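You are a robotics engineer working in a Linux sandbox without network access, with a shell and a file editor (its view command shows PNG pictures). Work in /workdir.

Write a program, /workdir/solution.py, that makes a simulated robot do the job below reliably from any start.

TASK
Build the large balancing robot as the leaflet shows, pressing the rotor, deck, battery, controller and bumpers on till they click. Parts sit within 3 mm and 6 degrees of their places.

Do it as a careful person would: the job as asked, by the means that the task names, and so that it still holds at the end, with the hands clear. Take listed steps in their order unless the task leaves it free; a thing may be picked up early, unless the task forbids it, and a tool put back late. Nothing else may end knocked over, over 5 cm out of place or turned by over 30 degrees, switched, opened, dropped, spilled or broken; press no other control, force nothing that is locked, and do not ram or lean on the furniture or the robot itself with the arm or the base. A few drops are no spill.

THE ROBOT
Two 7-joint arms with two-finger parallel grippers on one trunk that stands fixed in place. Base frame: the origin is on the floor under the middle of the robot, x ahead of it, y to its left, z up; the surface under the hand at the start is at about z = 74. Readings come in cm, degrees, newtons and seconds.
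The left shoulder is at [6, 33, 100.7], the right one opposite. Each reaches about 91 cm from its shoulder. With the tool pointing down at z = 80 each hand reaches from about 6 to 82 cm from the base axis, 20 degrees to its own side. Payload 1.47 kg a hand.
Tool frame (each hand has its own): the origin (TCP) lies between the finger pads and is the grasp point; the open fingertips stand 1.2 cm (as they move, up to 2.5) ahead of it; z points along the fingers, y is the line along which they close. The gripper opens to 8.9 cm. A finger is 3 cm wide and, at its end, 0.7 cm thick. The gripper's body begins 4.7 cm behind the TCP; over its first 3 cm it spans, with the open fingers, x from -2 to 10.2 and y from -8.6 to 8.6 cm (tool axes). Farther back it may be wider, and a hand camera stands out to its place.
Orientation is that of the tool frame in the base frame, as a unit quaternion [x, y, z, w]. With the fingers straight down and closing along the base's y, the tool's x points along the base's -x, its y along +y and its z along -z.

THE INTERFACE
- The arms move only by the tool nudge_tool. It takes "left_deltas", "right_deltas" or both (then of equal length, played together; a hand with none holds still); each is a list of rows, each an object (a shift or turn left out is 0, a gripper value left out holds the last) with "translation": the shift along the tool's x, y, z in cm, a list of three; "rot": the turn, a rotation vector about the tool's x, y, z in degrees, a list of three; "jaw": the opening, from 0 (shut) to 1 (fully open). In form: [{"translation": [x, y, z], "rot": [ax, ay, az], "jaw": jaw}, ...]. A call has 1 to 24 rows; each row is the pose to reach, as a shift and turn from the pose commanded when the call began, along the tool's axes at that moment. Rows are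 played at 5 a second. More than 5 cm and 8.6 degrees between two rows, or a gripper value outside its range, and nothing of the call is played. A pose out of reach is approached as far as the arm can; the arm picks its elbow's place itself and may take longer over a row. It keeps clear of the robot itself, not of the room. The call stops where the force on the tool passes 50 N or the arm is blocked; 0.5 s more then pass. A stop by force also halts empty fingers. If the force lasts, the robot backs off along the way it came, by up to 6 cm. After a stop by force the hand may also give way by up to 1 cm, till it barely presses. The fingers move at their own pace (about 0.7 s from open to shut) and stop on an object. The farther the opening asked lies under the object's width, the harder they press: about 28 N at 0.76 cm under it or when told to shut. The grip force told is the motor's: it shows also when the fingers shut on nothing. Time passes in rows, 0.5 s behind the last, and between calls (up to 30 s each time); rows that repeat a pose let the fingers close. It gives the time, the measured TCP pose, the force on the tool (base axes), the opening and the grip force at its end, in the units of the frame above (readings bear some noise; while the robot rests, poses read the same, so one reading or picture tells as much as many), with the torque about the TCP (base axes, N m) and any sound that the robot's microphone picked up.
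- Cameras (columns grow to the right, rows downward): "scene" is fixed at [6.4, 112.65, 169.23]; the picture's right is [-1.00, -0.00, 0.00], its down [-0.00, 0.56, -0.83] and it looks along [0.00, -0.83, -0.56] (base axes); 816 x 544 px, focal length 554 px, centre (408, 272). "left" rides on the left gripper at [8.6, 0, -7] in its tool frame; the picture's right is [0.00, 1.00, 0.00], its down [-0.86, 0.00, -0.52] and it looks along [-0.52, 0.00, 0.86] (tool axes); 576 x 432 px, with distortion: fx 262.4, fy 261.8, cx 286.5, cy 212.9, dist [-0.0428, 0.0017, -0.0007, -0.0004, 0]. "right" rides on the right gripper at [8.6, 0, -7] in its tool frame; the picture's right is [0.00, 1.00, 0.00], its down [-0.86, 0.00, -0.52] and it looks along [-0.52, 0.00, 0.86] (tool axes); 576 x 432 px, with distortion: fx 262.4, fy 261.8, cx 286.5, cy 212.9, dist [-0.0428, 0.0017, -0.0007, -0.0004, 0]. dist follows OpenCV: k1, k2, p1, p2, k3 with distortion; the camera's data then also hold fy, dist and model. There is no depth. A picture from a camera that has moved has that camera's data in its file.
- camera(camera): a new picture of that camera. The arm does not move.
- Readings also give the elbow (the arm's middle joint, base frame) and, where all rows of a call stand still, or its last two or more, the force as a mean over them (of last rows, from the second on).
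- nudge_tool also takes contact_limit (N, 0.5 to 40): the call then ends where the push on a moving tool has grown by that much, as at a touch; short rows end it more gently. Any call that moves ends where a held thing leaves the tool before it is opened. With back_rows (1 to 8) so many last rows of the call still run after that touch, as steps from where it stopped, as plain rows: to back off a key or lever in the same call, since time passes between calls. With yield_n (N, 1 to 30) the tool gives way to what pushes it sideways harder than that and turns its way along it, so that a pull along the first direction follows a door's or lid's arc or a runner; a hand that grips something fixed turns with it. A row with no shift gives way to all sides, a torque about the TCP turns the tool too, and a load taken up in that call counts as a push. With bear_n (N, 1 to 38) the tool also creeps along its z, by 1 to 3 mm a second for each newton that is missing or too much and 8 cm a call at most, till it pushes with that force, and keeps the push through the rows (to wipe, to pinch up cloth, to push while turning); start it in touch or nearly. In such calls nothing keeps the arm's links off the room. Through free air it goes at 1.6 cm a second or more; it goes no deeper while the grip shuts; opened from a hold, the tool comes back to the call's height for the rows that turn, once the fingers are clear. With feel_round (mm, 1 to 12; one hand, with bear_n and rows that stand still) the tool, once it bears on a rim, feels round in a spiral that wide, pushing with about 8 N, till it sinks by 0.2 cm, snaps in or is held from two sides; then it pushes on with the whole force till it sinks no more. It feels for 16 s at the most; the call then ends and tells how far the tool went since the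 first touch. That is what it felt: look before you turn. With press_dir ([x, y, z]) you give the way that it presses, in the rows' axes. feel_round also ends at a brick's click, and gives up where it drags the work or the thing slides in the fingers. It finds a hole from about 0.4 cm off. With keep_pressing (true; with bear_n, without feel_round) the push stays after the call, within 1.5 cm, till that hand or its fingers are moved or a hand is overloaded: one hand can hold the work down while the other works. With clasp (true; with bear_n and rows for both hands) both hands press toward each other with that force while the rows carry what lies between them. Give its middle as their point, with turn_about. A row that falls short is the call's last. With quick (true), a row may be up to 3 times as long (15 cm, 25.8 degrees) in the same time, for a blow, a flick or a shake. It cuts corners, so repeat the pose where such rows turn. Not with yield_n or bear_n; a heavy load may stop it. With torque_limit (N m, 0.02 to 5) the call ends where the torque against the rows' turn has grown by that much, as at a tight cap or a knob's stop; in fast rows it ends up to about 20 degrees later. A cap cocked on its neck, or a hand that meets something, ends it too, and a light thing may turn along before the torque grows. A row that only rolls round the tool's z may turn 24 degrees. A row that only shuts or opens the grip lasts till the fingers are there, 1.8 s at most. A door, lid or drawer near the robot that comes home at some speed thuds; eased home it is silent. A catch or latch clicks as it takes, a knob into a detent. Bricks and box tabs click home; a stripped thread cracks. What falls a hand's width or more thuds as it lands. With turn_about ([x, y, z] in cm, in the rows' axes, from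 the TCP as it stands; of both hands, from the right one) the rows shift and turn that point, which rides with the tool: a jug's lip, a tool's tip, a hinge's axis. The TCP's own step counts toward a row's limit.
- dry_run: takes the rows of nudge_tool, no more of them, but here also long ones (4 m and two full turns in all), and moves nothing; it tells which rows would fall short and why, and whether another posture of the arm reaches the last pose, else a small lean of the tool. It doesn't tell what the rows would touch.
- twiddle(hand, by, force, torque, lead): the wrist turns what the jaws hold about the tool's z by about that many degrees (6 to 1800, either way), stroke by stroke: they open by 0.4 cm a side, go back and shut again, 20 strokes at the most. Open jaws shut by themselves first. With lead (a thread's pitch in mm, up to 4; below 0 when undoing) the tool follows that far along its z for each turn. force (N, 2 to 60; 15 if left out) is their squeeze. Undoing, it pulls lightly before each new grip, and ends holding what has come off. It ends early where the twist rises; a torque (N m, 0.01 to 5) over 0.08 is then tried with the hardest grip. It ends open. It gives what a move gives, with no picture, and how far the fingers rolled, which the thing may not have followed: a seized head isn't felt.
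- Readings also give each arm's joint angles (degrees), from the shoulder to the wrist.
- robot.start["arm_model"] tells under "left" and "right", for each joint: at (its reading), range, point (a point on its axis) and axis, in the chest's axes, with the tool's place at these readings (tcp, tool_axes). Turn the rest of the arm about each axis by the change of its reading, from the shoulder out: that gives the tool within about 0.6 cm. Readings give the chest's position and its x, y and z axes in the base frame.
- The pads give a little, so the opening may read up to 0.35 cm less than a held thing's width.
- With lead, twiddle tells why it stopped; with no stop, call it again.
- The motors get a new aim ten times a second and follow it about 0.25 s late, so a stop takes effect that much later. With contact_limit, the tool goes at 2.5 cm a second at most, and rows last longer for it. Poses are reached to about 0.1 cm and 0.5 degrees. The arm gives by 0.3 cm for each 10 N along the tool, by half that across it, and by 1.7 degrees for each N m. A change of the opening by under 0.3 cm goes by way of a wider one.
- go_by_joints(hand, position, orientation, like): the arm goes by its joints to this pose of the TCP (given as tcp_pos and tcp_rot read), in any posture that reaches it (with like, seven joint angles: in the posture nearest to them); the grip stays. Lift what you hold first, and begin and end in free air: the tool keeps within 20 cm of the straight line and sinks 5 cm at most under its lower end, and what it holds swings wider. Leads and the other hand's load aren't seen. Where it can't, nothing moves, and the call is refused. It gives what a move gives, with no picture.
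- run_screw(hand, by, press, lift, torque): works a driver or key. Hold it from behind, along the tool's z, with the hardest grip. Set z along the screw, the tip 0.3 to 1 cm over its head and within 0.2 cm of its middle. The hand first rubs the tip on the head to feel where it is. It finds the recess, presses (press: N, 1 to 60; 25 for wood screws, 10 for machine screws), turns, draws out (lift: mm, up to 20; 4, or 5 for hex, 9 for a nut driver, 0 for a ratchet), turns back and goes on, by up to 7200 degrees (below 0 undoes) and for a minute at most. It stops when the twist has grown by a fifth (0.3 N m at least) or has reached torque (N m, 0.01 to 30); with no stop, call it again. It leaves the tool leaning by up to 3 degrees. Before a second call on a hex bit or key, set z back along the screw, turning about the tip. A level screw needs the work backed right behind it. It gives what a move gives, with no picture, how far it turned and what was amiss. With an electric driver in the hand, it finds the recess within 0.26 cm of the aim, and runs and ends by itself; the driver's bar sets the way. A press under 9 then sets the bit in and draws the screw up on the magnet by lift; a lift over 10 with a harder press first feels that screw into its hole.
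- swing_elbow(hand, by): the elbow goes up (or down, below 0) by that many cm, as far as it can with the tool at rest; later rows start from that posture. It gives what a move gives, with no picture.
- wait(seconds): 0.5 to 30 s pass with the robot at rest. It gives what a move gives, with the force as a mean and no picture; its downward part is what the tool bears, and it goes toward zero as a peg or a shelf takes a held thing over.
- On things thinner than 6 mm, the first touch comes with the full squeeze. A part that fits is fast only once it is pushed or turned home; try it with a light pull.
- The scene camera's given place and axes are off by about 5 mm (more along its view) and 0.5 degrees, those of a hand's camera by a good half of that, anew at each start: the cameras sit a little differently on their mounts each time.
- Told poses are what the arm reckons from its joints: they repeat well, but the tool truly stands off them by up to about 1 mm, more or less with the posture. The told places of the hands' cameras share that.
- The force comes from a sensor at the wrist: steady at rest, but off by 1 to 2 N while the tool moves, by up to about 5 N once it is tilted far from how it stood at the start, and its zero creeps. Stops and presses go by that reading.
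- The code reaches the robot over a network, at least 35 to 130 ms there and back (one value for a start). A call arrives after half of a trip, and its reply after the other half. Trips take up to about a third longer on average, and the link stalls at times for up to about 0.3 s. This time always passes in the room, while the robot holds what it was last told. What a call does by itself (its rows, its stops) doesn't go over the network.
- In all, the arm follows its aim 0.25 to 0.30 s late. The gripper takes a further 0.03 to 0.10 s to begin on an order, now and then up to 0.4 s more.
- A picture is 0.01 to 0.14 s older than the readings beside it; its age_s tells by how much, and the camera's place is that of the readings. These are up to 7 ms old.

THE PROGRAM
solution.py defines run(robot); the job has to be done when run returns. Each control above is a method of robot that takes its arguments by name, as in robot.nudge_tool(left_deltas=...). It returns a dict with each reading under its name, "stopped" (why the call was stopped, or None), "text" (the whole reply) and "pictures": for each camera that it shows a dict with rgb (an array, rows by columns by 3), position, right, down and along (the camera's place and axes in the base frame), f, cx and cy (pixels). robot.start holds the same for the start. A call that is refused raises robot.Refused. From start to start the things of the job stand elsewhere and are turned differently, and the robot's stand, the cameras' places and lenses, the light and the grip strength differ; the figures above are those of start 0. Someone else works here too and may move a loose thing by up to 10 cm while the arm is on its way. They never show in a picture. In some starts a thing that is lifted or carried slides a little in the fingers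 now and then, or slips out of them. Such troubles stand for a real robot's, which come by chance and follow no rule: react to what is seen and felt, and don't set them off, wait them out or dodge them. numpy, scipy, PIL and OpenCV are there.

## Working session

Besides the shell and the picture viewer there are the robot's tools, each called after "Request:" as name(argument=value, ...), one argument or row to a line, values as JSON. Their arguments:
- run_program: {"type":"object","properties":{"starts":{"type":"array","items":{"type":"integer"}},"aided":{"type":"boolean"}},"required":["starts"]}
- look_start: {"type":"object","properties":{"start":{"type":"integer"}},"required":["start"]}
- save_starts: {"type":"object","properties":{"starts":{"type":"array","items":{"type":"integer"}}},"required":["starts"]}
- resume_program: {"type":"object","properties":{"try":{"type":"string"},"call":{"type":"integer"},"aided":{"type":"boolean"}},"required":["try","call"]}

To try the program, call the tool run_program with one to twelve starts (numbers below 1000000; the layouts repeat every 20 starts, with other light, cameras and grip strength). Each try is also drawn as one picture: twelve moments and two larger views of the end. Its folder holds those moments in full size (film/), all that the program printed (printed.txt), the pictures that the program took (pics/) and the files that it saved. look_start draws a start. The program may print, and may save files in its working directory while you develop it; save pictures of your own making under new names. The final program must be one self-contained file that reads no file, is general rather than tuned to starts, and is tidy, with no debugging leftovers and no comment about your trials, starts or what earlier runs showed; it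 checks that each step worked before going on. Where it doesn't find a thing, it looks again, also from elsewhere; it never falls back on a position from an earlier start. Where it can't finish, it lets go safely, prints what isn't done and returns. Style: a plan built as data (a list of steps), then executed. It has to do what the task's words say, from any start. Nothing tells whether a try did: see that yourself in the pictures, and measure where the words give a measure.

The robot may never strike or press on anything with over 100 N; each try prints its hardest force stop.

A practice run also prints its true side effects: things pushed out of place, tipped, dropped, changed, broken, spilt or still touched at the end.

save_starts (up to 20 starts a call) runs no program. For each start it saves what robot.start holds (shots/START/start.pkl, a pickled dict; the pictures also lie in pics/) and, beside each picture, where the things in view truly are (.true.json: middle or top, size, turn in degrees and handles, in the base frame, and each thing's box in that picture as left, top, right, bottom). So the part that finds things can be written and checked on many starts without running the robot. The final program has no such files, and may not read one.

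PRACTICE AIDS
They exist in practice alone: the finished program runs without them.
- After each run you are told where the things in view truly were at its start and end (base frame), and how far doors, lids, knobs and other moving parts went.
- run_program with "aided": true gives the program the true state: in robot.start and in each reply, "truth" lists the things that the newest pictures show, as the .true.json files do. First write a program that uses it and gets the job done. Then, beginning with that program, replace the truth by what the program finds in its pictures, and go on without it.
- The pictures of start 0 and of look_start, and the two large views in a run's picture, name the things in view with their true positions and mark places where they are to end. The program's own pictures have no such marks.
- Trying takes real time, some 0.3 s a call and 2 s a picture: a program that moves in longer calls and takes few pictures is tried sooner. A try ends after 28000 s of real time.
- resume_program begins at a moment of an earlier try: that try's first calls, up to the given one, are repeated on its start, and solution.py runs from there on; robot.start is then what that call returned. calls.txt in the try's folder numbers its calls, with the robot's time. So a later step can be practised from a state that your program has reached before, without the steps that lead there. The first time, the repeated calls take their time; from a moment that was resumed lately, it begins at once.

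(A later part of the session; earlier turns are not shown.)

```bash
cd /workdir && cat src/a_geom.py src/b_models.py
```

```text
"""Builds the large balancing robot as its leaflet shows.

Every part is found and measured with the hand cameras, by fitting a model of it to the edges in
the pictures. The job is the list PLAN; each step is picked, aligned, pushed home and checked.
Lengths are in cm, angles in degrees and forces in newtons.
"""
import contextlib
import functools
import itertools
import re
from collections import Counter
from dataclasses import dataclass, replace

import cv2
import numpy as np
from scipy.ndimage import gaussian_filter1d
from scipy.spatial.distance import cdist
from scipy.spatial.transform import Rotation

TABLE_Z = 74.0
EPS = 1e-9


# ---------------------------------------------------------------- poses

def pose(x=0.0, y=0.0, z=0.0, yaw=0.0, pitch=0.0, roll=0.0):
    T = np.eye(4)
    T[:3, :3] = Rotation.from_euler('ZYX', [yaw, pitch, roll], degrees=True).as_matrix()
    T[:3, 3] = x, y, z
    return T


def twist(v):
    """The pose of a shift v[:3] and a rotation vector v[3:] (degrees)."""
    T = np.eye(4)
    T[:3, :3] = Rotation.from_rotvec(v[3:], degrees=True).as_matrix()
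    T[:3, 3] = v[:3]
    return T


def untwist(T):
    return np.r_[T[:3, 3], Rotation.from_matrix(T[:3, :3]).as_rotvec(degrees=True)]


def inv(T):
    out = np.eye(4)
    out[:3, :3] = T[:3, :3].T
    out[:3, 3] = -T[:3, :3].T @ T[:3, 3]
    return out


def apply(T, points):
    return np.asarray(points, float) @ T[:3, :3].T + T[:3, 3]


def yaw_of(T):
    return float(np.degrees(np.arctan2(T[1, 0], T[0, 0])))


def wrap(angle, period=360.0):
    return (angle + period / 2) % period - period / 2


def raised(T, dz):
    return pose(z=dz) @ T


def unit(v):
    return v / (np.linalg.norm(v, axis=-1, keepdims=True) + EPS)


def about(point, change):
    """A change of pose, made about a point instead of the origin."""
    return pose(*point) @ change @ pose(*np.negative(point))


def turn_onto(a, b):
    """The shortest turn that brings direction a onto direction b."""
    return twist(np.r_[0, 0, 0, Rotation.align_vectors([b], [a])[0].as_rotvec(degrees=True)])


def ranked(options):
    """The options that can be done, each a tuple led by its cost, the cheapest first."""
    return sorted((option for option in options if option[0] < np.inf), key=lambda option: option[0])


# ---------------------------------------------------------------- solids

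# name: (R, G, B) in a balanced picture, and the spread of log brightness, redness and blueness
COLOURS = {
    'table': ((75, 112, 88), (0.5, 0.08, 0.07)), 'white': ((168, 175, 167), (0.25, 0.07, 0.06)),
    'grey': ((122, 124, 116), (0.6, 0.08, 0.08)), 'steel': ((112, 115, 103), (0.5, 0.12, 0.12)),
    'black': ((32, 33, 29), (0.6, 0.13, 0.13)), 'brass': ((112, 90, 22), (0.8, 0.14, 0.35)),
    'orange': ((155, 90, 32), (0.6, 0.13, 0.25)), 'blue': ((36, 66, 108), (0.6, 0.25, 0.2)),
    'board': ((33, 82, 42), (0.5, 0.3, 0.18)), 'wood': ((115, 97, 64), (0.5, 0.08, 0.1)),
    'red': ((173, 55, 45), (0.5, 0.3, 0.2)), 'pale': ((160, 158, 136), (0.4, 0.07, 0.07)),
    'teal': ((42, 112, 94), (0.5, 0.2, 0.1)), 'unsure': ((0, 0, 0), (1, 1, 1)),
}
COLOUR_ID = {name: i for i, name in enumerate(COLOURS)}
PALETTE, SPREAD = (np.array(column, float) for column in zip(*COLOURS.values()))


class Solid:
    """A convex prism: an anticlockwise outline drawn up from z0 to z1, then moved by `frame`."""

    def __init__(self, outline, z0, z1, colour, frame=np.eye(4)):
        outline = np.asarray(outline, float)
        low = np.c_[outline, np.full(len(outline), z0)]
        high = np.c_[outline, np.full(len(outline), z1)]
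        along = np.roll(low, -1, 0) - low
        normals = np.r_[unit(np.cross(along, [0, 0, 1])), [[0, 0, -1], [0, 0, 1]]]
        self.normals = normals @ frame[:3, :3].T
        self.offsets = np.sum(self.normals * apply(frame, np.r_[low, low[:1], high[:1]]), 1)
        low, high = apply(frame, low), apply(frame, high)
        self.edges = [*zip(low, np.roll(low, -1, 0)), *zip(high, np.roll(high, -1, 0)),
                      *zip(low, high)]
        self.corners = np.r_[low, high]
        self.centre = self.corners.mean(0)
        self.radius = np.linalg.norm(self.corners - self.centre, axis=1).max()
        self.colour = COLOUR_ID[colour]

    def hit(self, origin, rays):
        """How far along each ray the solid is met (inf where it is missed)."""
        slope = rays @ self.normals.T
        gap = self.offsets - self.normals @ origin
        t = gap / np.where(np.abs(slope) < EPS, EPS, slope)
        enter = np.where(slope < 0, t, -np.inf).max(1)
        leave = np.where(slope >= 0, t, np.inf).min(1)
        return np.where((enter < leave) & (enter > 0), enter, np.inf)

    def distance(self, points):
        """A lower bound of each point's distance from the solid."""
        return (points @ self.normals.T - self.offsets).max(1)


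def box(x, y, size_x, size_y, z0, z1, colour, frame=np.eye(4)):
    corners = np.array([[-1, -1], [1, -1], [1, 1], [-1, 1]]) * [size_x / 2, size_y / 2]
    return Solid(corners + [x, y], z0, z1, colour, frame)


def disc(x, y, diameter, z0, z1, colour, frame=np.eye(4)):
    sides = 10 if diameter < 1 else 20 if diameter < 4 else 36
    angles = np.arange(sides) * 2 * np.pi / sides
    radius = diameter / (1 + np.cos(np.pi / sides))
    return Solid(radius * np.c_[np.cos(angles), np.sin(angles)] + [x, y], z0, z1, colour, frame)


def footprint(points):
    """The room above the ground that these points span."""
    return Solid(cv2.convexHull(np.float32(points[:, :2]))[:, 0], 0, 200, 'unsure')


class Shape:
    """A union of solids, with points spread along their edges."""

    def __init__(self, solids, spacing=0.15):
        self.solids = solids
        points, tangents = [], []
        for a, b in itertools.chain(*(solid.edges for solid in solids)):
            count = int(round(np.linalg.norm(b - a) / spacing))
            points += [a + (b - a) * (k + 0.5) / count for k in range(count)]
            tangents += [unit(b - a)] * count
        self.points, self.tangents = np.array(points), np.array(tangents)
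        self.spacing = spacing
        self.corners = np.concatenate([solid.corners for solid in solids])
        self.outline = np.r_[self.corners, self.points[::max(1, int(0.6 / spacing))]]
        self.centres = np.array([solid.centre for solid in solids])
        self.radii = np.array([solid.radius for solid in solids])
        self.low, self.high = self.corners.min(0), self.corners.max(0)
        self.middle = (self.low + self.high) / 2
        self.radius = np.linalg.norm(self.corners - self.middle, axis=1).max()

    def distance(self, points):
        return np.min([solid.distance(points) for solid in self.solids], 0)


@dataclass(eq=False)
class Thing:
    kind: str
    shape: Shape
    pose: np.ndarray
    base: 'Thing' = None         # the rack or floor plate that it stands on
    origin: np.ndarray = None    # the pose from which it was last picked up

    def outline(self):
        return apply(self.pose, self.shape.outline)

    def middle(self):
        return apply(self.pose, self.shape.middle)

    def tilt(self):
        return float(np.degrees(np.arccos(np.clip(self.pose[2, 2], -1, 1))))

    def is_tall(self):
        return self.shape.high[2] > 2.5

    def lowest(self):
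        return apply(self.pose, self.shape.corners)[:, 2].min()


def move(things, change):
    for thing in things:
        thing.pose = twist(untwist(change @ thing.pose))


def gap(a, b):
    """The room between two things, or a lower bound of it; below 0 where they overlap."""
    room = 5.0
    if np.linalg.norm(a.middle() - b.middle()) > a.shape.radius + b.shape.radius + room:
        return room
    for one, other in ((a, b), (b, a)):
        points = apply(inv(other.pose) @ one.pose, one.shape.outline)
        points = points[np.all((points > other.shape.low - room) & (points < other.shape.high + room), 1)]
        if len(points):
            room = min(room, other.shape.distance(points).min())
    return room


def cast(things, origin, rays):
    """Distance and colour of what each unit ray meets first; the table lies behind all."""
    depth = np.full(len(rays), np.inf)
    colour = np.full(len(rays), COLOUR_ID['table'])
    for thing in things:
        start, local = apply(inv(thing.pose), origin), rays @ thing.pose[:3, :3]
        towards = thing.shape.centres - start
        squared = np.sum(towards ** 2, 1) - thing.shape.radii ** 2
        near = local @ towards.T > np.where(squared > 0, np.sqrt(np.abs(squared)), -np.inf)
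        for k in np.flatnonzero(near.any(0)):
            solid, rows = thing.shape.solids[k], np.flatnonzero(near[:, k])
            t = solid.hit(start, local[rows])
            closer = t < depth[rows]
            depth[rows[closer]], colour[rows[closer]] = t[closer], solid.colour
    return depth, colour


# ---------------------------------------------------------------- the parts

SIDE = 14.6
ROD_AT = 6.5
CORNERS = [(-ROD_AT, -ROD_AT), (ROD_AT, -ROD_AT), (ROD_AT, ROD_AT), (-ROD_AT, ROD_AT)]
STANDOFFS = [(-1.4, 4.1), (1.4, 4.1), (-2.0, -3.9), (2.0, -3.9)]
FLOOR_TOP = 1.58
POST_LENGTH = 12.1
POST_PINS, FACE_SLOTS = (-6.9, -2.3, 2.3, 6.9), (-8.4, -2.8, 2.8, 8.4)
UPRIGHT = pose(z=POST_LENGTH / 2, roll=90)


def crossed_frame(side, bar, brace, hub, z0, z1, colour, frame=np.eye(4)):
    """A square frame with two diagonal braces and a square hub."""
    bars = [box(0, (side - bar) / 2, side, bar, z0, z1, colour, frame @ pose(yaw=yaw))
            for yaw in (0, 90, 180, 270)]
    braces = [box(0, 0, (side - bar) * 2 ** 0.5, brace, z0, z1, colour, frame @ pose(yaw=yaw))
              for yaw in (45, -45)]
    return bars + braces + [box(0, 0, hub, hub, z0, z1, colour, frame)]


def walls(x, y, size_x, size_y, thickness, z0, z1, colour):
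    return [solid for s in (-0.5, 0.5) for solid in (
        box(x + s * (size_x - thickness), y, thickness, size_y, z0, z1, colour),
        box(x, y + s * (size_y - thickness), size_x, thickness, z0, z1, colour))]


def floor_solids():
    top = FLOOR_TOP
    solids = [box(0, 0, SIDE, SIDE, top - 0.06, top, 'white'), box(0, 0, SIDE - 0.1, SIDE - 0.1, 1.35, top - 0.06, 'table'),
              box(0, 7.06, 10.4, 0.52, top - 0.05, top + 0.01, 'blue'),
              box(7.06, 0, 0.52, 10.4, top - 0.05, top + 0.01, 'blue'),
              disc(0, 0, 3.58, top, 2.4, 'black'), disc(0, 0, 0.5, 2.4, 4.0, 'unsure')]
    for x, y in CORNERS:
        solids += [disc(x, y, 2.2, 0, 1.35, 'unsure'), disc(x, y, 0.5, top, 15.0, 'unsure'),
                   box(x, y, 1.7, 1.7, top - 0.01, top + 0.02, 'unsure')]
    for x, y in STANDOFFS:
        solids += [disc(x, y, 0.6, top, 4.8, 'brass'), disc(x, y, 0.4, 4.8, 5.6, 'unsure')]
    return solids


def deck_solids():
    return [box(0, 0, 5.62, 9.15, 0, 0.4, 'orange'), *walls(0, 1.95, 3.95, 2.55, 0.2, 0.4, 1.55, 'orange'),
            box(0, 1.95, 1.9, 0.7, 0.39, 0.45, 'black'), box(0, -1.22, 2.57, 0.88, 0.4, 1.25, 'black'),
            box(0, -2.73, 3.78, 0.88, 0.4, 1.25, 'black')]


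def controller_solids():
    return [box(0, 0, 4.2, 2.6, 0.85, 1.02, 'board'), box(0, 0.75, 2.1, 0.48, 0, 0.85, 'black'),
            box(0, -0.75, 3.38, 0.48, 0, 0.85, 'black'), box(-0.75, 0, 1.9, 1.08, 1.02, 1.35, 'grey'),
            disc(1.2, 0, 0.8, 1.02, 2.02, 'black')]


def post_solids():
    return [box(0, 0, 0.8, 0.8, 0, POST_LENGTH, 'black')] + [
        box(x, y, 0.57, 0.57, 0, POST_LENGTH, 'black') for x in (-0.5, 0.5) for y in (-0.5, 0.5)]


def face_solids(colour):
    return crossed_frame(POST_LENGTH - 0.02, 1.2, 1.4, 3.6, -0.15, 0.15, colour, UPRIGHT)


SHAPES = {
    'floor': Shape(floor_solids()),
    'rotor': Shape([disc(0, 0, 7.57, 0, 0.45, 'brass'), disc(0, 0, 2.0, 0.45, 1.47, 'brass'),
                    disc(0, 0, 0.52, 1.46, 1.48, 'black')]),
    'deck': Shape(deck_solids()),
    'battery': Shape([box(0, 0, 3.3, 1.95, 0, 6.3, 'black'), box(0, 0, 3.2, 1.96, 3.9, 5.2, 'teal')]),
    'controller': Shape(controller_solids(), 0.1),
    'post': Shape(post_solids()),
    'drive face': Shape(face_solids('blue') + [disc(0, 0, 7.55, 1.05, 1.48, 'brass', UPRIGHT),
                                               disc(0, 0, 3.5, 0.15, 1.05, 'black', UPRIGHT)]),
    'plain face': Shape(face_solids('steel')),
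    'top': Shape(crossed_frame(SIDE, 1.62, 1.42, 3.63, 0.27, 0.3, 'grey')
                 + [disc(0, 0, 2.5, 0.3, 1.62, 'black'), disc(0, 0, 1.55, 1.62, 1.82, 'red')]),
    'bumper': Shape([disc(0, 0, 2.19, 0, 1.0, 'grey'), disc(0, 0, 1.98, 1.0, 1.22, 'grey'),
                     disc(0, 0, 1.2, 1.22, 1.42, 'grey')], 0.1),
    'post rack': Shape([box(0, 0, 4.95, 18.0, 0, 1.4, 'wood')]
                       + [disc(0, y, 0.45, 1.4, 3.9, 'unsure') for y in POST_PINS]),
    'face rack': Shape([box(0, 0, 13.2, 21.0, 0, 1.2, 'wood')]
                       + [box(x, y + side, 2.0, 0.5, 1.2, 3.3, 'unsure')
                          for x in (-5.4, 5.4) for y in FACE_SLOTS for side in (-0.45, 0.45)]),
    'leaflet': Shape([box(0, 14.85, 42, 29.7, -0.3, 0, 'pale', pose(z=0.3, roll=60)),
                      box(0, 10.5, 42, 20, 0, 0.3, 'unsure'), box(0, 15.5, 42, 1, 0, 25, 'unsure')], 0.4),
    'shoulder': Shape([disc(0, 0, 15, 0, 34, 'unsure')], 1.0),
}
RACKED = {
    'post rack': [('post', pose(0, y, 1.4)) for y in POST_PINS],
    'face rack': [('drive face' if y > 0 else 'plain face', pose(0, y, 1.2)) for y in FACE_SLOTS],
}


def unpacked(kind):
    """A thing of this kind, facing the robot, and what stands in it."""
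    first = Thing(kind, SHAPES[kind], pose(z=TABLE_Z, yaw=-90))
    return [first] + [Thing(part, SHAPES[part], first.pose @ T, first) for part, T in RACKED.get(kind, [])]


def tip_reach(width):
    """How far the fingertips stand ahead of the TCP: the fingers swing on 5.5 cm links."""
    return float(np.sqrt(5.5 ** 2 - (width / 2 - 0.94) ** 2) - 3.0)


@functools.cache
def hand_mask(width, margin=0.12):
    """What of the gripper hides things from its camera at this opening, in the tool frame."""
    tip = tip_reach(width)
    solids = [box(0.6, 0, 5.6, 10.6, -9, -4.55, 'unsure')]
    for side in (-1, 1):
        solids += [box(0, side * (width / 2 + 0.3), 3 + 2 * margin, 0.6 + 2 * margin, tip - 3.7, tip + margin, 'unsure'),
                   box(0, side * (width / 2 + 0.7), 2.6, 1.5, tip - 5, tip - 0.8, 'unsure'),
                   box(0, side * (width / 4 + 3.2), 3.0, 6.4, -5, tip - 3.4, 'unsure')]
    return Shape(solids, 2.0)


@functools.cache
def hand_body(width):
    """The room that the gripper and its camera take at this opening, drawn on far up the arm."""
    solids = [box(0, 0, 7.2, 10.8, -30, -4.7, 'unsure'), box(7.3, 0, 7.8, 3.0, -30, -6.1, 'unsure'),
              box(-4.6, 0, 3.0, 3.2, -30, -7.9, 'unsure')]
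    for yaw in (0, 180):
        frame = pose(yaw=yaw) @ pose(y=width / 2, z=tip_reach(width), yaw=90, roll=-90)
        solids += [Solid([(0, 0), (0.6, 0), (1.2, 1), (1.2, 3.4), (0, 3.4)], -1.5, 1.5, 'unsure', frame),
                   Solid([(0, 3.4), (1.6, 3.4), (5.2, 5.6), (5.2, 30), (0, 30)], -1.5, 1.5, 'unsure', frame)]
    return Shape(solids, 0.6)
```

```bash
cd /workdir && cat src/c_vision.py src/d_find.py
```

```text
# ---------------------------------------------------------------- pictures and model fitting

CAMERA_MOUNT = pose(8.6, 0, -7) @ pose(pitch=-31.14) @ pose(yaw=90)


def balanced(rgb):
    """The picture with brightness and colour cast taken out, judged by the green table."""
    image = rgb.astype(np.float32)
    pixels = cv2.resize(image, None, fx=0.25, fy=0.25, interpolation=cv2.INTER_AREA).reshape(-1, 3)
    r, g, b = pixels.T
    green = (g > 1.15 * r) & (g > 0.98 * b) & (g > 45)
    if green.sum() < 200:
        return image
    return image * (PALETTE[COLOUR_ID['table']] / np.median(pixels[green], 0)).astype(np.float32)


class View:
    """A hand camera's picture. `mount` corrects where the camera is told to be."""

    def __init__(self, picture, tcp, mount, fingers):
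        self.image = balanced(picture['rgb'])
        u, _, vt = np.linalg.svd(np.array([picture[k] for k in ('right', 'down', 'along')], float).T)
        self.tool = np.eye(4)
        self.tool[:3, :3], self.tool[:3, 3] = u @ vt @ CAMERA_MOUNT[:3, :3].T, tcp
        self.told = self.tool @ CAMERA_MOUNT
        self.mount, self.pose = mount, self.told @ mount
        self.focal = np.array([picture['f'], picture['fy']])
        self.middle = np.array([picture['cx'], picture['cy']])
        self.dist = np.array(picture['dist'], float)
        self.fingers, self.others, self.table = fingers, [], None

    def project(self, points):
        """Pixels of points in the base frame; far outside for what the lens cannot see."""
        local = apply(inv(self.pose), points)
        x, y = (local[:, :2] / np.maximum(local[:, 2:], 0.5)).T
        k1, k2, p1, p2 = self.dist[:4]
        r2 = x * x + y * y
        gain = 1 + k1 * r2 + k2 * r2 * r2
        bent = np.c_[x * gain + 2 * p1 * x * y + p2 * (r2 + 2 * x * x),
                     y * gain + p1 * (r2 + 2 * y * y) + 2 * p2 * x * y]
        return np.where(((local[:, 2] > 0.5) & (r2 < 4))[:, None], bent * self.focal + self.middle, -99)

    def inside(self, pixels, margin=0):
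        height, width = self.image.shape[:2]
        return np.all((pixels >= margin) & (pixels <= [width - 1 - margin, height - 1 - margin]), -1)

    def sample(self, pixels, image=None):
        return cv2.remap(self.image if image is None else image, pixels.astype(np.float32), None,
                         cv2.INTER_LINEAR, borderMode=cv2.BORDER_REPLICATE)

    def rays(self, pixels):
        (fx, fy), (cx, cy) = self.focal, self.middle
        flat = cv2.undistortPoints(pixels.reshape(-1, 1, 2).astype(float),
                                   np.array([[fx, 0, cx], [0, fy, cy], [0, 0, 1]]), self.dist)[:, 0]
        return unit(np.c_[flat, np.ones(len(flat))] @ self.pose[:3, :3].T)

    def hands(self):
        return [Thing('hand', self.fingers, self.pose @ inv(self.mount) @ inv(CAMERA_MOUNT)), *self.others]

    def expected(self, scene, rays):
        """Distance and colour of what each ray should meet; the room beyond the table is mostly pale."""
        eye = self.pose[:3, 3]
        depth, colour = cast([*scene, *self.hands()], eye, rays)
        to_table = np.minimum((TABLE_Z - eye[2]) / np.minimum(rays[:, 2], -EPS), 500)
        if self.table:
            beyond = self.table.distance(eye + to_table[:, None] * rays) > 0
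            colour[np.isinf(depth) & beyond] = COLOUR_ID['pale']
        return np.minimum(depth, to_table), colour


def colour_axes():
    """For each pair of colours, the weights on R, G and B that tell them apart despite shading."""
    axes = np.zeros((len(PALETTE), len(PALETTE), 3))
    for (i, a), (j, b) in itertools.permutations(enumerate(PALETTE), 2):
        spread = 8.0 ** 2 * np.eye(3) + 0.15 ** 2 * (np.outer(a, a) + np.outer(b, b))
        weights = np.linalg.solve(spread, b - a)
        axes[i, j] = weights / (weights @ (b - a))
    return axes


COLOUR_AXES = colour_axes()


class Edges:
    """The edges of a thing that a view should show: where its colour meets another."""

    def __init__(self, view, thing, scene):
        self.view, self.thing = view, thing
        eye = view.pose[:3, 3]
        points = apply(thing.pose, thing.shape.points)
        keep = np.flatnonzero(view.inside(view.project(points), 6))
        self.local = np.zeros((0, 3))
        if not len(keep):
            return
        pixel = np.median(np.linalg.norm(points[keep] - eye, axis=1)) / view.focal[0]
        keep = keep[::max(1, int(2.5 * pixel / thing.shape.spacing))]
        depth = np.linalg.norm(points[keep] - eye, axis=1)
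        rays = (points[keep] - eye) / depth[:, None]
        across = np.cross(thing.shape.tangents[keep] @ thing.pose[:3, :3].T, rays)
        things = [thing, *(other for other in scene if other is not thing)]
        rows = np.flatnonzero((cast(things + view.hands(), eye, rays)[0] > depth - 0.04)
                              & (np.linalg.norm(across, axis=1) > 0.15))
        across = unit(across[rows]) / view.focal[0]
        beside = np.concatenate([unit(rays[rows] + k * across) for k in (-1.6, -0.1, 0.1, 1.6)])
        far_a, a, b, far_b = view.expected(things, beside)[1].reshape(4, -1)
        good = (a != b) & (a == far_a) & (b == far_b) & (np.maximum(a, b) != COLOUR_ID['unsure'])
        self.local = thing.shape.points[keep[rows[good]]]
        self.tangents = thing.shape.tangents[keep[rows[good]]]
        self.colours = a[good], b[good]

    def __len__(self):
        return len(self.local)

    def measure(self, reach):
        """Looks up to `reach` pixels to either side of each edge point for the edge.

        Gives the points, how many pixels each moves across its edge per cm of shift, the pixels
        by which the edge was found off, and how clear it was (0 to 1).
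        """
        view, T = self.view, self.thing.pose
        points, tangents = apply(T, self.local), self.tangents @ T[:3, :3].T
        pixels = view.project(points)
        jacobian = np.stack([view.project(points + d) - pixels for d in 0.01 * np.eye(3)], 2) * 100
        along = unit(np.einsum('nij,nj->ni', jacobian, tangents))
        normal = np.c_[-along[:, 1], along[:, 0]]
        across = np.einsum('nij,nj->ni', jacobian, np.cross(tangents, points - view.pose[:3, 3]))
        normal *= np.sign(np.sum(normal * across, 1))[:, None]
        steps = np.arange(-reach - 3, reach + 3.1, 0.5)
        lines = pixels[:, None] + steps[None, :, None] * normal[:, None]
        profile = sum(view.sample(lines + k * along[:, None]) for k in (-1, 0, 1)) / 3
        signal = np.einsum('nsc,nc->ns', profile, COLOUR_AXES[self.colours])
        slope = 2 * gaussian_filter1d(signal, 1.6, axis=1, order=1, mode='nearest')
        left, mid, right = slope[:, 5:-7], slope[:, 6:-6], slope[:, 7:-5]
        merit = np.where((mid >= left) & (mid > right), np.minimum(mid, 0.2), 0)
        merit = merit * (1 - 0.5 * (steps[6:-6] / reach) ** 2)
        rows, best = np.arange(len(points)), merit.argmax(1)
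        left, mid, right = left[rows, best], mid[rows, best], right[rows, best]
        bend = np.minimum(left - 2 * mid + right, -EPS)
        offset = steps[6 + best] + np.clip(0.25 * (left - right) / bend, -0.5, 0.5)
        clear = np.clip((mid - 0.04) / 0.1, 0, 1) * (merit[rows, best] > 0) * view.inside(pixels, 2)
        return points, np.einsum('ni,nij->nj', normal, jacobian), offset, clear

    def found(self):
        """How many of the edge points the picture bears out."""
        if not len(self):
            return 0.0
        _, _, offset, clear = self.measure(3)
        return float(np.sum((clear > 0.2) * np.exp(-(offset / 1.2) ** 2)))


def twist_columns(frame, points, gradient):
    """Pixels that edge points move per cm and degree of a twist in `frame`."""
    turn = np.radians(np.cross(points - frame[:3, 3], gradient))
    return np.c_[gradient @ frame[:3, :3], turn @ frame[:3, :3]]


def robust_solve(A, offset, clear, sigma, drift, scale):
    """The step that best explains the offsets, given how far each unknown may drift in all."""
    step = np.zeros(len(sigma))
    for width in (2 * scale, scale, scale, scale, scale):
        weight = clear / (1 + ((offset - A @ step) / width) ** 2) ** 2
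        H = A.T @ (A * weight[:, None]) + np.diag(sigma ** -2.0)
        step = np.linalg.solve(H, A.T @ (weight * offset) - drift / sigma ** 2)
    return step


def fit(things, views, scene, sigma, reaches=(8, 4, 2, 2), frame=None):
    """Moves the things, as one, to where the views show them; gives the share of edges that fit.

    `sigma` is how far they may be off along and about each axis of `frame` (the first thing's).
    """
    sigma = np.asarray(sigma, float)
    start = frame = things[0].pose if frame is None else frame
    for reach in reaches:
        seen = [edges for view in views for thing in things if len(edges := Edges(view, thing, scene))]
        if sum(map(len, seen)) < 8:
            return 0.0
        for _ in range(2):
            points, gradient, offset, clear = map(np.concatenate, zip(*(e.measure(reach) for e in seen)))
            step = robust_solve(twist_columns(frame, points, gradient), offset, clear, sigma,
                                untwist(inv(start) @ frame), 0.5 * reach)
            move(things, frame @ twist(step) @ inv(frame))
            frame = frame @ twist(step)
    return sum(edges.found() for edges in seen) / sum(map(len, seen))


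def calibrate(views, things, scene, mount, reaches=(6, 4, 3, 2, 2)):
    """Fits how the camera sits on its hand, together with the things that lie on the table."""
    sigma = np.array([0.3] * 3 + [0.3] * 3 + [2, 2, 0.01, 0.02, 0.02, 5] * len(things)
                     + [0.01] * 3 * len(views))
    first_slip = 6 + 6 * len(things)
    slips = np.zeros((len(views), 3))
    starts = [thing.pose for thing in things]
    for reach in reaches:
        blocks = []
        for (v, view), (k, thing) in itertools.product(enumerate(views), enumerate(things)):
            edges = Edges(view, thing, scene)
            if len(edges):
                points, gradient, offset, clear = edges.measure(reach)
                A = np.zeros((len(points), len(sigma)))
                A[:, :6] = -twist_columns(view.pose, points, gradient)
                A[:, 6 + 6 * k:12 + 6 * k] = twist_columns(thing.pose, points, gradient)
                A[:, first_slip + 3 * v:first_slip + 3 * v + 3] = -gradient
                blocks.append((A, offset, clear))
        drift = np.concatenate([untwist(mount), *(untwist(inv(start) @ thing.pose)
                                                  for start, thing in zip(starts, things)), *slips])
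        step = robust_solve(*map(np.concatenate, zip(*blocks)), sigma, drift, 0.5 * reach)
        mount = mount @ twist(step[:6])
        slips += step[first_slip:].reshape(-1, 3)
        for k, thing in enumerate(things):
            thing.pose = thing.pose @ twist(step[6 + 6 * k:12 + 6 * k])
        for view, slip in zip(views, slips):
            view.mount, view.pose = mount, pose(*slip) @ view.told @ mount
    return mount



# ---------------------------------------------------------------- finding things on the table

CELL = 0.35
GRID = np.stack(np.meshgrid(np.arange(14, 92, CELL), np.arange(-66, 76, CELL), indexing='ij'), -1)
ON_TABLE = (1.0, 1.0, 0.01, 0.02, 0.02, 8.0)


def tones(rgb):
    """Log brightness, redness and blueness."""
    r, g, b = np.moveaxis(np.log(np.maximum(rgb, 0) + 12), -1, 0)
    return np.stack([(r + g + b) / 3, r - g, b - g], -1)


def likeness(rgb, colour):
    """How much each pixel looks like a colour of the palette, from 0 to 1."""
    return np.exp(-0.5 * np.sum(((tones(rgb) - tones(PALETTE[colour])) / SPREAD[colour]) ** 2, -1))


def ground(thing):
    """The place on the table under a thing."""
    return pose(*thing.pose[:2, 3], TABLE_Z)


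def covered(points, margin=0.0):
    """The cells of the grid that lie within the convex hull of these points, or near it."""
    outside = np.ones(GRID.shape[:2], np.uint8)
    cells = np.round((points[:, :2] - GRID[0, 0]) / CELL).astype(np.int32)
    cv2.fillConvexPoly(outside, cv2.convexHull(np.fliplr(cells).copy()), 0)
    return cv2.distanceTransform(outside, cv2.DIST_L2, 3) * CELL <= margin


def sketch(things):
    """The things from above, with cuts through them and a ring of table: spots by colour and height."""
    centre = ground(things[0])[:3, 3]
    corners = np.concatenate([apply(thing.pose, thing.shape.corners) for thing in things]) - centre
    xs, ys = (np.arange(corners[:, k].min() - 1.5, corners[:, k].max() + 1.5, CELL / 2) for k in (0, 1))
    spots = np.stack(np.meshgrid(xs, ys, indexing='ij'), -1)
    rays = unit(np.c_[spots.reshape(-1, 2), np.full(spots.size // 2, -1e4)])
    depth, colour = (a.reshape(spots.shape[:2]) for a in cast(things, centre + [0, 0, 1e4], rays))
    height = np.where(np.isfinite(depth), 1e4 + depth * rays[:, 2].reshape(depth.shape), 0).round()
    apart = cv2.distanceTransform((colour == COLOUR_ID['table']).astype(np.uint8), cv2.DIST_L2, 3) * CELL / 2
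    usable = ((apart == 0) & (height <= 15)) | ((apart > 0.4) & (apart < 1.4))
    marks = [np.c_[spots[usable], height[usable], colour[usable]]]
    for thing, z in itertools.product(things, (1, 7)):
        points = np.c_[spots[height > z + 2], np.full(np.sum(height > z + 2), z)]
        for solid in thing.shape.solids:
            cut = points[solid.distance(apply(inv(thing.pose), points + centre)) < 0]
            marks.append(np.c_[cut, np.full(len(cut), solid.colour)])
    marks = np.concatenate(marks)
    layers = {}
    for c in set(marks[:, 3].astype(int)) - {COLOUR_ID['unsure']}:
        chosen = marks[marks[:, 3] == c]
        if len(chosen) > 0.2 * np.sqrt(colour.size):
            for z in np.unique(chosen[:, 2]):
                layers[c, z] = chosen[chosen[:, 2] == z, :2], 1 / len(chosen)
    return layers


class Survey:
    """Several views laid over one another on level planes above the table."""

    def __init__(self, views):
        self.views = views
        self.maps, self.planes = {}, {}
        self.open = []
        for view in views:
            height, width = view.image.shape[:2]
            pixels = np.stack(np.meshgrid(np.arange(2, width, 4), np.arange(2, height, 4)), -1)
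            depth = cast(view.hands(), view.pose[:3, 3], view.rays(pixels))[0]
            free = cv2.erode(np.isinf(depth).reshape(pixels.shape[:2]).astype(np.float32), np.ones((3, 3)))
            self.open.append(cv2.resize(free, (width, height)))

    def plane(self, height):
        if height not in self.planes:
            grid = np.dstack([GRID, np.full(GRID.shape[:2], TABLE_Z + height)])
            self.planes[height] = []
            for view, free in zip(self.views, self.open):
                pixels = view.project(grid.reshape(-1, 3)).reshape(GRID.shape)
                nearness = (40 / np.linalg.norm(grid - view.pose[:3, 3], axis=-1)) ** 4
                weight = view.sample(pixels, free) * view.inside(pixels) * nearness
                self.planes[height].append((view.sample(pixels), weight.astype(np.float32)))
        return self.planes[height]

    def map(self, colour, height):
        if (colour, height) not in self.maps:
            plane = self.plane(height)
            total = sum(likeness(rgb, colour) * weight for rgb, weight in plane)
            self.maps[colour, height] = np.float32(total / (sum(weight for _, weight in plane) + 0.01))
        return self.maps[colour, height]

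    def table(self):
        """The room above the table."""
        green = cv2.erode(np.uint8(self.map(COLOUR_ID['table'], 0) > 0.4), np.ones((5, 5)))
        _, labels, stats, _ = cv2.connectedComponentsWithStats(green)
        large = 1 + np.flatnonzero(stats[1:, cv2.CC_STAT_AREA] * CELL ** 2 > 100)
        return footprint(GRID[np.isin(labels, large)])

    def matches(self, things, turns, allowed, count):
        """The best places for the things by their colours, as (score, change of pose)."""
        layers = sketch(things)
        radius = max(np.linalg.norm(spots, axis=1).max() for spots, _ in layers.values())
        half = int(radius / CELL) + 1
        colours = {colour for colour, _ in layers}
        best, best_yaw = np.zeros((2, *GRID.shape[:2]))
        for yaw in np.arange(-turns / 2, turns / 2, min(15, 45 / radius)):
            shares = dict.fromkeys(colours, 0)
            for (colour, height), (spots, weight) in layers.items():
                kernel = np.zeros((2 * half + 1,) * 2, np.float32)
                cells = np.round(spots @ pose(yaw=yaw)[:2, :2].T / CELL).astype(int) + half
                np.add.at(kernel, tuple(cells.T), weight)
                shares[colour] += cv2.filter2D(self.map(colour, height), -1, kernel,
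                                               borderType=cv2.BORDER_CONSTANT)
            score = np.prod([np.maximum(share, 0) + 0.01 for share in shares.values()], 0) ** (1 / len(colours))
            best_yaw[score > best] = yaw
            best = np.maximum(best, score)
        peaks = np.argwhere((best == cv2.dilate(best, np.ones((7, 7)))) & (best > 0.1) & allowed)
        peaks = peaks[np.argsort(-best[tuple(peaks.T)])[:count]]
        return [(best[i, j], pose(*GRID[i, j], TABLE_Z, best_yaw[i, j]) @ inv(ground(things[0])))
                for i, j in peaks]
```

```bash
cd /workdir && cat src/d_stray.py src/e_arm.py src/f_plan.py
```

```text
# ---------------------------------------------------------------- finding a part that fell

class Evidence:
    """Where a view shows something of these colours that the known scene does not explain."""

    def __init__(self, view, scene, colours):
        self.view, self.eye = view, view.pose[:3, 3]
        rgb = view.image[::2, ::2]
        size = rgb.shape[:2]
        self.rays = view.rays(2 * np.stack(np.meshgrid(np.arange(size[1]), np.arange(size[0])), -1))
        depth, expected = view.expected(scene, self.rays)
        expected[expected == COLOUR_ID['pale']] = COLOUR_ID['unsure']
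        known = np.zeros(size)
        for colour in np.unique(expected):
            alike = 1.0 if colour == COLOUR_ID['unsure'] else likeness(rgb, colour) ** 0.5
            known = np.maximum(known, alike * cv2.dilate(np.uint8(expected == colour).reshape(size), np.ones((3, 3))))
        wanted = np.max([likeness(rgb, colour) ** 0.5 for colour in colours], 0)
        self.merit = np.float32(np.log(0.15 + (1.2 + 1.3 * wanted) * (1 - known) + 0.85 * wanted * known))
        self.depth = np.float32(depth).reshape(size)

    def seeds(self, count, random):
        """Points in space behind the pixels that speak most for the part."""
        chance = np.maximum(np.float64(cv2.blur(self.merit, (3, 3)).ravel()), 0) ** 2 + EPS
        chosen = random.choice(len(chance), count, p=chance / chance.sum())
        depth = self.depth.ravel()[chosen] - 16 * random.random(count) ** 2
        return self.eye + depth[:, None] * self.rays[chosen]

    def weigh(self, points, normals, blur):
        """For each row of surface points, the merit of the pixels that they would cover."""
        pixels = np.float32(self.view.project(points.reshape(-1, 3))).reshape(len(points), -1, 2)
        towards = self.eye - points
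        distance = np.sqrt(np.einsum('nmi,nmi->nm', towards, towards))
        facing = np.maximum(np.einsum('nmi,nmi->nm', towards, normals), 0) / distance
        seen = self.view.inside(pixels) * (distance < self.view.sample(pixels / 2, self.depth))
        return np.mean(seen * facing * self.view.sample(pixels / 2, cv2.GaussianBlur(self.merit, (0, 0), blur)), 1)


def surface_marks(shape, random, count=80):
    """Points spread over a shape's surface, taken from its middle, with their normals."""
    points = random.uniform(shape.low - 0.05, shape.high + 0.05, (20000, 3))
    points = points[np.abs(shape.distance(points) - 0.025) < 0.025][:count]
    slopes = [shape.distance(points + step) - shape.distance(points) for step in 1e-4 * np.eye(3)]
    return points - shape.middle, unit(np.transpose(slopes))


def spread_out(order, places, count):
    """The first `count` in this order, but no more than a quarter of them from one neighbourhood."""
    chosen, taken = [], Counter()
    for k in order:
        cell = tuple(np.floor(places[k, :2] / 10))
        taken[cell] += 1
        if taken[cell] <= count / 4:
            chosen.append(k)
    return chosen[:count]


def stray_poses(shape, views, scene, count=8):
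    """Distinct poses, in any attitude, for a shape to cover what the scene leaves unexplained."""
    random = np.random.default_rng(0)
    evidence = [Evidence(view, scene, {solid.colour for solid in shape.solids}) for view in views]
    marks, normals = surface_marks(shape, random)
    radius = np.linalg.norm(marks, axis=1).max()

    def placed(turns, places):
        return marks @ turns.transpose(0, 2, 1) + places[:, None]

    def scores(turns, places, blur):
        points, turned_normals = placed(turns, places), normals @ turns.transpose(0, 2, 1)
        sunk = np.maximum(TABLE_Z - points[..., 2].min(1), 0)
        return np.mean([one.weigh(points, turned_normals, blur) for one in evidence], 0) - 0.1 * sunk

    seeds = np.concatenate([one.seeds(8000 // len(views), random) for one in evidence])
    turns = Rotation.random(len(seeds), random).as_matrix()
    places = seeds - np.einsum('nij,nj->ni', turns, random.choice(marks, len(seeds)))
    for keep, stride in (1500, 1.0), (600, 0.6), (300, 0.4), (150, 0.25), (100, 0.12):
        best = scores(turns, places, 2.5 * stride)
        order = spread_out(np.argsort(-best), places, keep)
        turns, places, best = turns[order], places[order], best[order]
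        for _ in range(25):
            steps = random.normal(0, stride, (2, len(best), 3))
            trial = Rotation.from_rotvec(steps[0] / radius).as_matrix() @ turns, places + steps[1]
            score = scores(*trial, 2.5 * stride)
            better = score > best
            turns[better], places[better], best[better] = trial[0][better], trial[1][better], score[better]
    found, clouds = [], placed(turns, places)
    for k in np.argsort(-best):
        if all(cdist(clouds[k], clouds[other]).min(1).mean() > 0.25 + 0.1 * radius for other in found):
            found.append(k)
    return [twist(np.r_[places[k], Rotation.from_matrix(turns[k]).as_rotvec(degrees=True)]) @ pose(*-shape.middle)
            for k in spread_out(found, places, count)]


def resting(shape, T):
    """The pose nearest to T in which a shape lies square on the table."""
    up = T[2, :3] * (np.abs(T[2, :3]) == np.abs(T[2, :3]).max())
    T = about(apply(T, shape.middle), turn_onto(T[:3, :3] @ up, [0, 0, 1])) @ T
    return raised(T, TABLE_Z - apply(T, shape.corners)[:, 2].min())


def attitudes(shape, T):
    """The poses in which a shape takes up about the same room as at T, and those laid on the table."""
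    turns = [about(shape.middle, twist(np.r_[0, 0, 0, turn]))
             for turn in Rotation.create_group('O').as_rotvec(degrees=True)]
    poses = [T @ turn for turn in turns
             if np.abs(np.ptp(apply(turn, shape.corners), axis=0) - (shape.high - shape.low)).max() < 0.9]
    return poses + [resting(shape, one) for one in poses]


def locate(thing, guesses, views, others):
    """The pose in which the views show a part that may lie anyhow, and the share of edges that fit."""
    def refined(T, reaches):
        trial = replace(thing, pose=T)
        share = fit([trial], views, others + [trial], (0.7, 0.7, 0.7, 8, 8, 8), reaches, pose(*trial.middle()))
        support = min(trial.lowest() - TABLE_Z, max(0, min(gap(trial, other) for other in others)))
        found = sum(Edges(view, trial, others).found() for view in views)
        return -found * share / (1 + (support / 0.5) ** 2), share, trial.pose

    rough = ranked(refined(T, (6, 3)) for T in guesses)
    rough = ranked(rough + [refined(T, (6, 3)) for T in attitudes(thing.shape, rough[0][2])])
    _, share, T = ranked(refined(T, (3, 2, 2)) for _, _, T in rough[:4])[0]
    return T, share


# ---------------------------------------------------------------- the arms

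SHOULDERS = {'left': np.array([6.0, 33.0, 100.7]), 'right': np.array([6.0, -33.0, 100.7])}
WRIST_BEHIND, WRIST_ASIDE, ARM_SPAN = 24.7, 7.6, 63.3
ROLL_RANGE = 155.0
FULL_WIDTH = 8.88
DOWN = pose(pitch=180)
FINEST_STEP = np.array([0.1, 0.1, 0.1, 0.5, 0.5, 0.5])


class Setback(Exception):
    """A move did not work out; `thing` has to be found anew before the next try."""

    def __init__(self, reason, thing=None):
        super().__init__(reason)
        self.thing = thing


def tool_pose(x, y, z, yaw, lean=0.0):
    """Fingers down. At yaw 0 the camera is on the robot's side; `lean` lifts the fingers from it."""
    return pose(x, y, z, yaw) @ pose(pitch=-lean) @ DOWN


def lean_of(T):
    return float(np.degrees(np.arccos(np.clip(-T[2, 2], -1, 1))))


def at_height(T, z):
    return raised(T, z - T[2, 3])


def backed(T, distance):
    return T @ pose(z=-distance)


def line(start, end, step):
    """A straight path in rows of at most `step` cm and 8 degrees, with a half step at each end."""
    change = untwist(inv(start) @ end)
    count = max(np.linalg.norm(change[:3]) / step, np.linalg.norm(change[3:]) / 8.0)
    steps = np.r_[0.5, np.ones(int(np.ceil(count)) - 1), 0.5] if count > 0.5 else np.ones(1)
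    return [start @ twist(change * share) for share in np.cumsum(steps) / steps.sum()]


class Arm:
    """One arm with its gripper and camera.

    `pose` is where the tool reads, `aim` where it was last sent; they differ by the arm's finest step.
    While it has a `load`, `gripped` is the load's pose in the tool frame as it was gripped or last
    came to rest in the fingers, and `hold` is that pose as last measured.
    """

    def __init__(self, robot, name):
        self.robot, self.name, self.partner = robot, name, None
        self.shoulder = SHOULDERS[name]
        self.mount, self.table = np.eye(4), None
        self.clicks, self.stopped, self.refused = 0, None, []
        self.load = self.gripped = self.hold = self.held_width = self.aim = None
        self.read(robot.start)

    def read(self, reply):
        self.pose = np.eye(4)
        self.pose[:3, :3] = Rotation.from_quat(reply[self.name + '_tcp_rot']).as_matrix()
        self.pose[:3, 3] = reply[self.name + '_tcp_pos']
        self.width = reply[self.name + '_width']
        if self.aim is None or np.any(np.abs(untwist(inv(self.aim) @ self.pose)) > 1.5 * FINEST_STEP):
            self.aim = self.pose
        if self.load:
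            self.load.pose = self.pose @ self.hold

    def note(self, reply, aim):
        """Takes in the reply to a move of this arm, and checks that neither hand has lost its load."""
        self.stopped = reply['stopped']
        self.aim = None if self.stopped else aim
        self.clicks += bool(re.search('heard:.*(snap|click)', reply['text']))
        self.read(reply)
        self.partner.read(reply)
        for arm in self, self.partner:
            if arm.load and arm.width < arm.held_width / 2:
                load, arm.load = arm.load, None
                raise Setback(f'the {load.kind} left the fingers', load)

    def look(self):
        picture = self.robot.camera(camera=self.name)['pictures'][self.name]
        view = View(picture, self.pose[:3, 3], self.mount, hand_mask(round(self.width, 1)))
        view.others, view.table = [self.partner.hand()], self.table
        return view

    def hand(self, T=None, width=None):
        """The hand as a thing in the way, where it is or at T."""
        return Thing('hand', hand_body(round(self.width if width is None else width, 1)),
                     self.pose if T is None else T)

    def distance(self, xy):
        return np.linalg.norm(xy - self.shoulder[:2], axis=-1)

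    def bearing(self, point):
        dx, dy = point[:2] - self.shoulder[:2]
        return float(np.degrees(np.arctan2(dy, dx)))

    def heading(self, T):
        """The bearing of the wrist with the tool at T."""
        return self.bearing(backed(T, WRIST_BEHIND)[:3, 3])

    def roll(self, T):
        """The last joint's turn from the middle of its range, with the elbow upright."""
        x, y, _ = pose(yaw=self.heading(T), pitch=20)[:3, 0] @ T[:3, :3]
        return float(np.degrees(np.arctan2(y, x)))

    def rolled(self, x, y, z, roll):
        return tool_pose(x, y, z, self.bearing(np.array([x, y])) + roll + 180)

    def stretch(self, T):
        """Distance from the shoulder to the wrist with the tool at T."""
        towards = T[:3, 3] - WRIST_BEHIND * T[:3, 2] - self.shoulder
        along = towards @ T[:3, 2]
        return float(np.hypot(along, np.linalg.norm(towards - along * T[:3, 2]) - WRIST_ASIDE))

    def reaches(self, T):
        refused = any(np.linalg.norm(T[:2, 3] - other[:2, 3]) < 3 and np.abs(T[:3, :3] - other[:3, :3]).max() < 0.4
                      for other in self.refused)
        return 13 < self.stretch(T) <= ARM_SPAN and abs(self.roll(T)) <= ROLL_RANGE and not refused

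    def way(self, T):
        """Points of the arc round the shoulder along which the joints take the tool to T."""
        angles = np.radians(np.linspace(self.bearing(self.pose[:2, 3]), self.bearing(T[:2, 3]), 30))
        radii = np.linspace(self.distance(self.pose[:2, 3]), self.distance(T[:2, 3]), 30)
        return self.shoulder[:2] + radii[:, None] * np.c_[np.cos(angles), np.sin(angles)]

    def play(self, poses, width=None, **options):
        """One call that takes the tool through these poses."""
        rows = []
        for T in poses:
            step = untwist(inv(self.aim) @ T)
            rows.append({'translation': step[:3].tolist(), 'rot': step[3:].tolist()})
            if width is not None:
                rows[-1]['jaw'] = float(np.clip(width / FULL_WIDTH, 0, 1))
        self.note(self.robot.nudge_tool(**{self.name + '_deltas': rows}, **options), poses[-1])

    def go(self, T, step=4.0, limit=None):
        """Goes straight to T; False if the tool was stopped, or met a force of `limit`."""
        options = {} if limit is None else {'contact_limit': limit}
        for _ in range(10):
            rows = line(self.aim, T, step)
            self.play(rows[:24], **options)
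            if self.stopped or len(rows) <= 24:
                break
        return not self.stopped

    def to_height(self, z, step, limit):
        return self.go(at_height(self.aim, z), step, limit)

    def ease(self, z, step, limit):
        """Goes up or down to z, and gives way to the side where the load binds."""
        for _ in range(2):
            if self.to_height(z, step, limit):
                return True
            self.play([self.aim] * 4, yield_n=1.5)
            self.aim = self.pose
        return self.to_height(z, step, limit)

    def grip(self, width):
        self.play([self.aim] * 3, width)

    def take(self, thing, hold):
        self.load, self.held_width = thing, self.width
        self.hold = self.gripped = hold

    def swing(self, T):
        """Goes to T by the joints, with the elbow upright."""
        side = -float(np.sign(self.shoulder[1]))
        for _ in range(2):
            try:
                self.note(self.robot.go_by_joints(
                    hand=self.name, position=T[:3, 3].tolist(),
                    orientation=Rotation.from_matrix(T[:3, :3]).as_quat().tolist(),
                    like=[side * self.heading(T), 0, 0, 110, 0, 70, -side * self.roll(T)]), T)
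            except self.robot.Refused:
                break
            if np.linalg.norm(self.pose[:3, 3] - T[:3, 3]) < 1:
                return
        self.refused.append(T)
        raise Setback(f'the {self.name} arm did not get where it was sent')

    def hover(self, T):
        """Goes to a pose close by, across at the greater height; False if the tool met something."""
        top = max(T[2, 3], self.aim[2, 3])
        for stage in at_height(self.aim, top), at_height(T, top), T:
            if np.any(np.abs(untwist(inv(self.aim) @ stage)) > 1.5 * FINEST_STEP) and not self.go(stage, 1.0, 6):
                return False
        return True

    def settle(self, T, tip):
        """Brings a point of the tool frame as near to its place at T as the arm's steps allow."""
        for _ in range(6):
            point = apply(self.pose, tip)
            off = np.r_[apply(T, tip) - point, untwist(T @ inv(self.pose))[3:]]
            off *= np.abs(off) > FINEST_STEP * (0.55, 0.55, 2, 0.65, 0.65, 0.65)
            if not off.any():
                break
            self.play([about(point, twist(0.7 * off)) @ self.aim])


# ---------------------------------------------------------------- the plan

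@dataclass(frozen=True)
class Handling:
    """How a kind of part is gripped, in its own frame, and how it goes onto the assembly."""
    spot: tuple            # x and y of the grip, and the height of the fingertips
    widths: dict           # its width between the fingers, by the tool's yaw
    turns: int = 360       # the yaw after which it is the same again
    tumbles: int = 360     # the same for a turn about its y
    entry: float = 0.0     # how far above its seat it first meets the assembly
    clicks: bool = False
    edge_on: bool = False  # the camera of the hand that holds it sees only its edge


ROUND = 30


def all_round(width):
    return dict.fromkeys(range(0, 360, ROUND), width)


HANDLING = {
    'floor': Handling((0, 0, FLOOR_TOP + 0.1), {90: 3.58, 270: 3.58}),
    'rotor': Handling((0, 0, 0.55), all_round(2.0), ROUND, entry=1.35, clicks=True),
    'deck': Handling((0, 1.6, 0.5), {90: 3.95, 270: 3.95}, entry=1.2, clicks=True),
    'battery': Handling((0, 0, 3.6), {0: 2.0, 90: 3.4, 180: 2.0, 270: 3.4}, 180, entry=1.1, clicks=True),
    'controller': Handling((0, 0, 0.3), {90: 4.2, 270: 4.2}, entry=0.65, clicks=True),
    'post': Handling((0, 0, 7.8), dict.fromkeys((0, 90, 180, 270), 1.6), 90, 180, entry=13.45),
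    'drive face': Handling((0, 0, 9.8), {0: 0.3, 180: 0.3}, 360, 90, entry=12.1, edge_on=True),
    'plain face': Handling((0, 0, 8.5), {0: 0.3, 180: 0.3}, 180, 90, entry=12.1, edge_on=True),
    'top': Handling((0, 0, 0.42), all_round(2.5), 90, entry=1.35),
    'bumper': Handling((0, 0, 0.15), all_round(2.19), ROUND, entry=1.05, clicks=True),
}

# Where else a part that has fallen over can be pinched: a point, the axis of closing and the width.
FACE_PINCHES = [(apply(about((0, 0, POST_LENGTH / 2), pose(pitch=turn)), point), axis, width)
                for turn in (0, 90, 180, 270)
                for point, axis, width in (((0, 0, 0.6), 0 if turn % 180 else 2, 1.2), ((0, 0, 0.6), 1, 0.3),
                                           ((5.2, 0, 0.9), 1, 0.3))]
PINCHES = {
    'rotor': [((0, 0, 0.22), 0, 7.57)],
    'deck': [((0, y, 0.2), 0, 5.62) for y in (-3.5, 0, 3.5)],
    'battery': [((0, 0, z), axis, width) for z in (0.7, 3.15, 5.6) for axis, width in ((0, 3.4), (1, 2.0))],
    'controller': [((0, 0, 0.93), 0, 4.2), ((0, 0, 0.93), 1, 2.6)],
    'post': [((0, 0, z), axis, 1.6) for z in (1.2, 4.0, 8.1, 10.9) for axis in (0, 1)],
    'drive face': FACE_PINCHES + [((0, -1.27, POST_LENGTH / 2), axis, 7.55) for axis in (0, 2)],
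    'plain face': FACE_PINCHES,
    'top': [((s * 6.49 * (axis == 0), s * 6.49 * (axis == 1), 0.15), axis, 1.62) for s in (-1, 1) for axis in (0, 1)],
    'bumper': [((0, 0, 0.5), 0, 2.19)],
}


@dataclass(eq=False)
class Step:
    """A part and its seat in the frame of the floor plate, whose front is towards -y."""
    kind: str
    seat: np.ndarray


# Steps of the same kind may be done in any order.
DECK_Z, TOP_Z = 4.8, FLOOR_TOP + POST_LENGTH
PLAN = [
    Step('rotor', pose(0, 0, 2.68)),
    Step('deck', pose(0, 0.04, DECK_Z)),
    Step('battery', pose(0, 2.0, DECK_Z + 0.5)),
    Step('controller', pose(0, -1.94, DECK_Z + 0.58)),
    *(Step('post', pose(x, y, FLOOR_TOP)) for x, y in CORNERS),
    Step('drive face', pose(0, ROD_AT, FLOOR_TOP)),
    Step('drive face', pose(ROD_AT, 0, FLOOR_TOP, -90)),
    Step('plain face', pose(0, -ROD_AT, FLOOR_TOP)),
    Step('plain face', pose(-ROD_AT, 0, FLOOR_TOP, 90)),
    Step('top', pose(0, 0, TOP_Z)),
    *(Step('bumper', pose(x, y, TOP_Z + 0.3)) for x, y in CORNERS),
]


def tumbles(kind):
    """The turns end over end, in its own frame, after which a part is the same again."""
    return [about((0, 0, SHAPES[kind].middle[2]), pose(pitch=angle)) for angle in range(0, 360, HANDLING[kind].tumbles)]
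```

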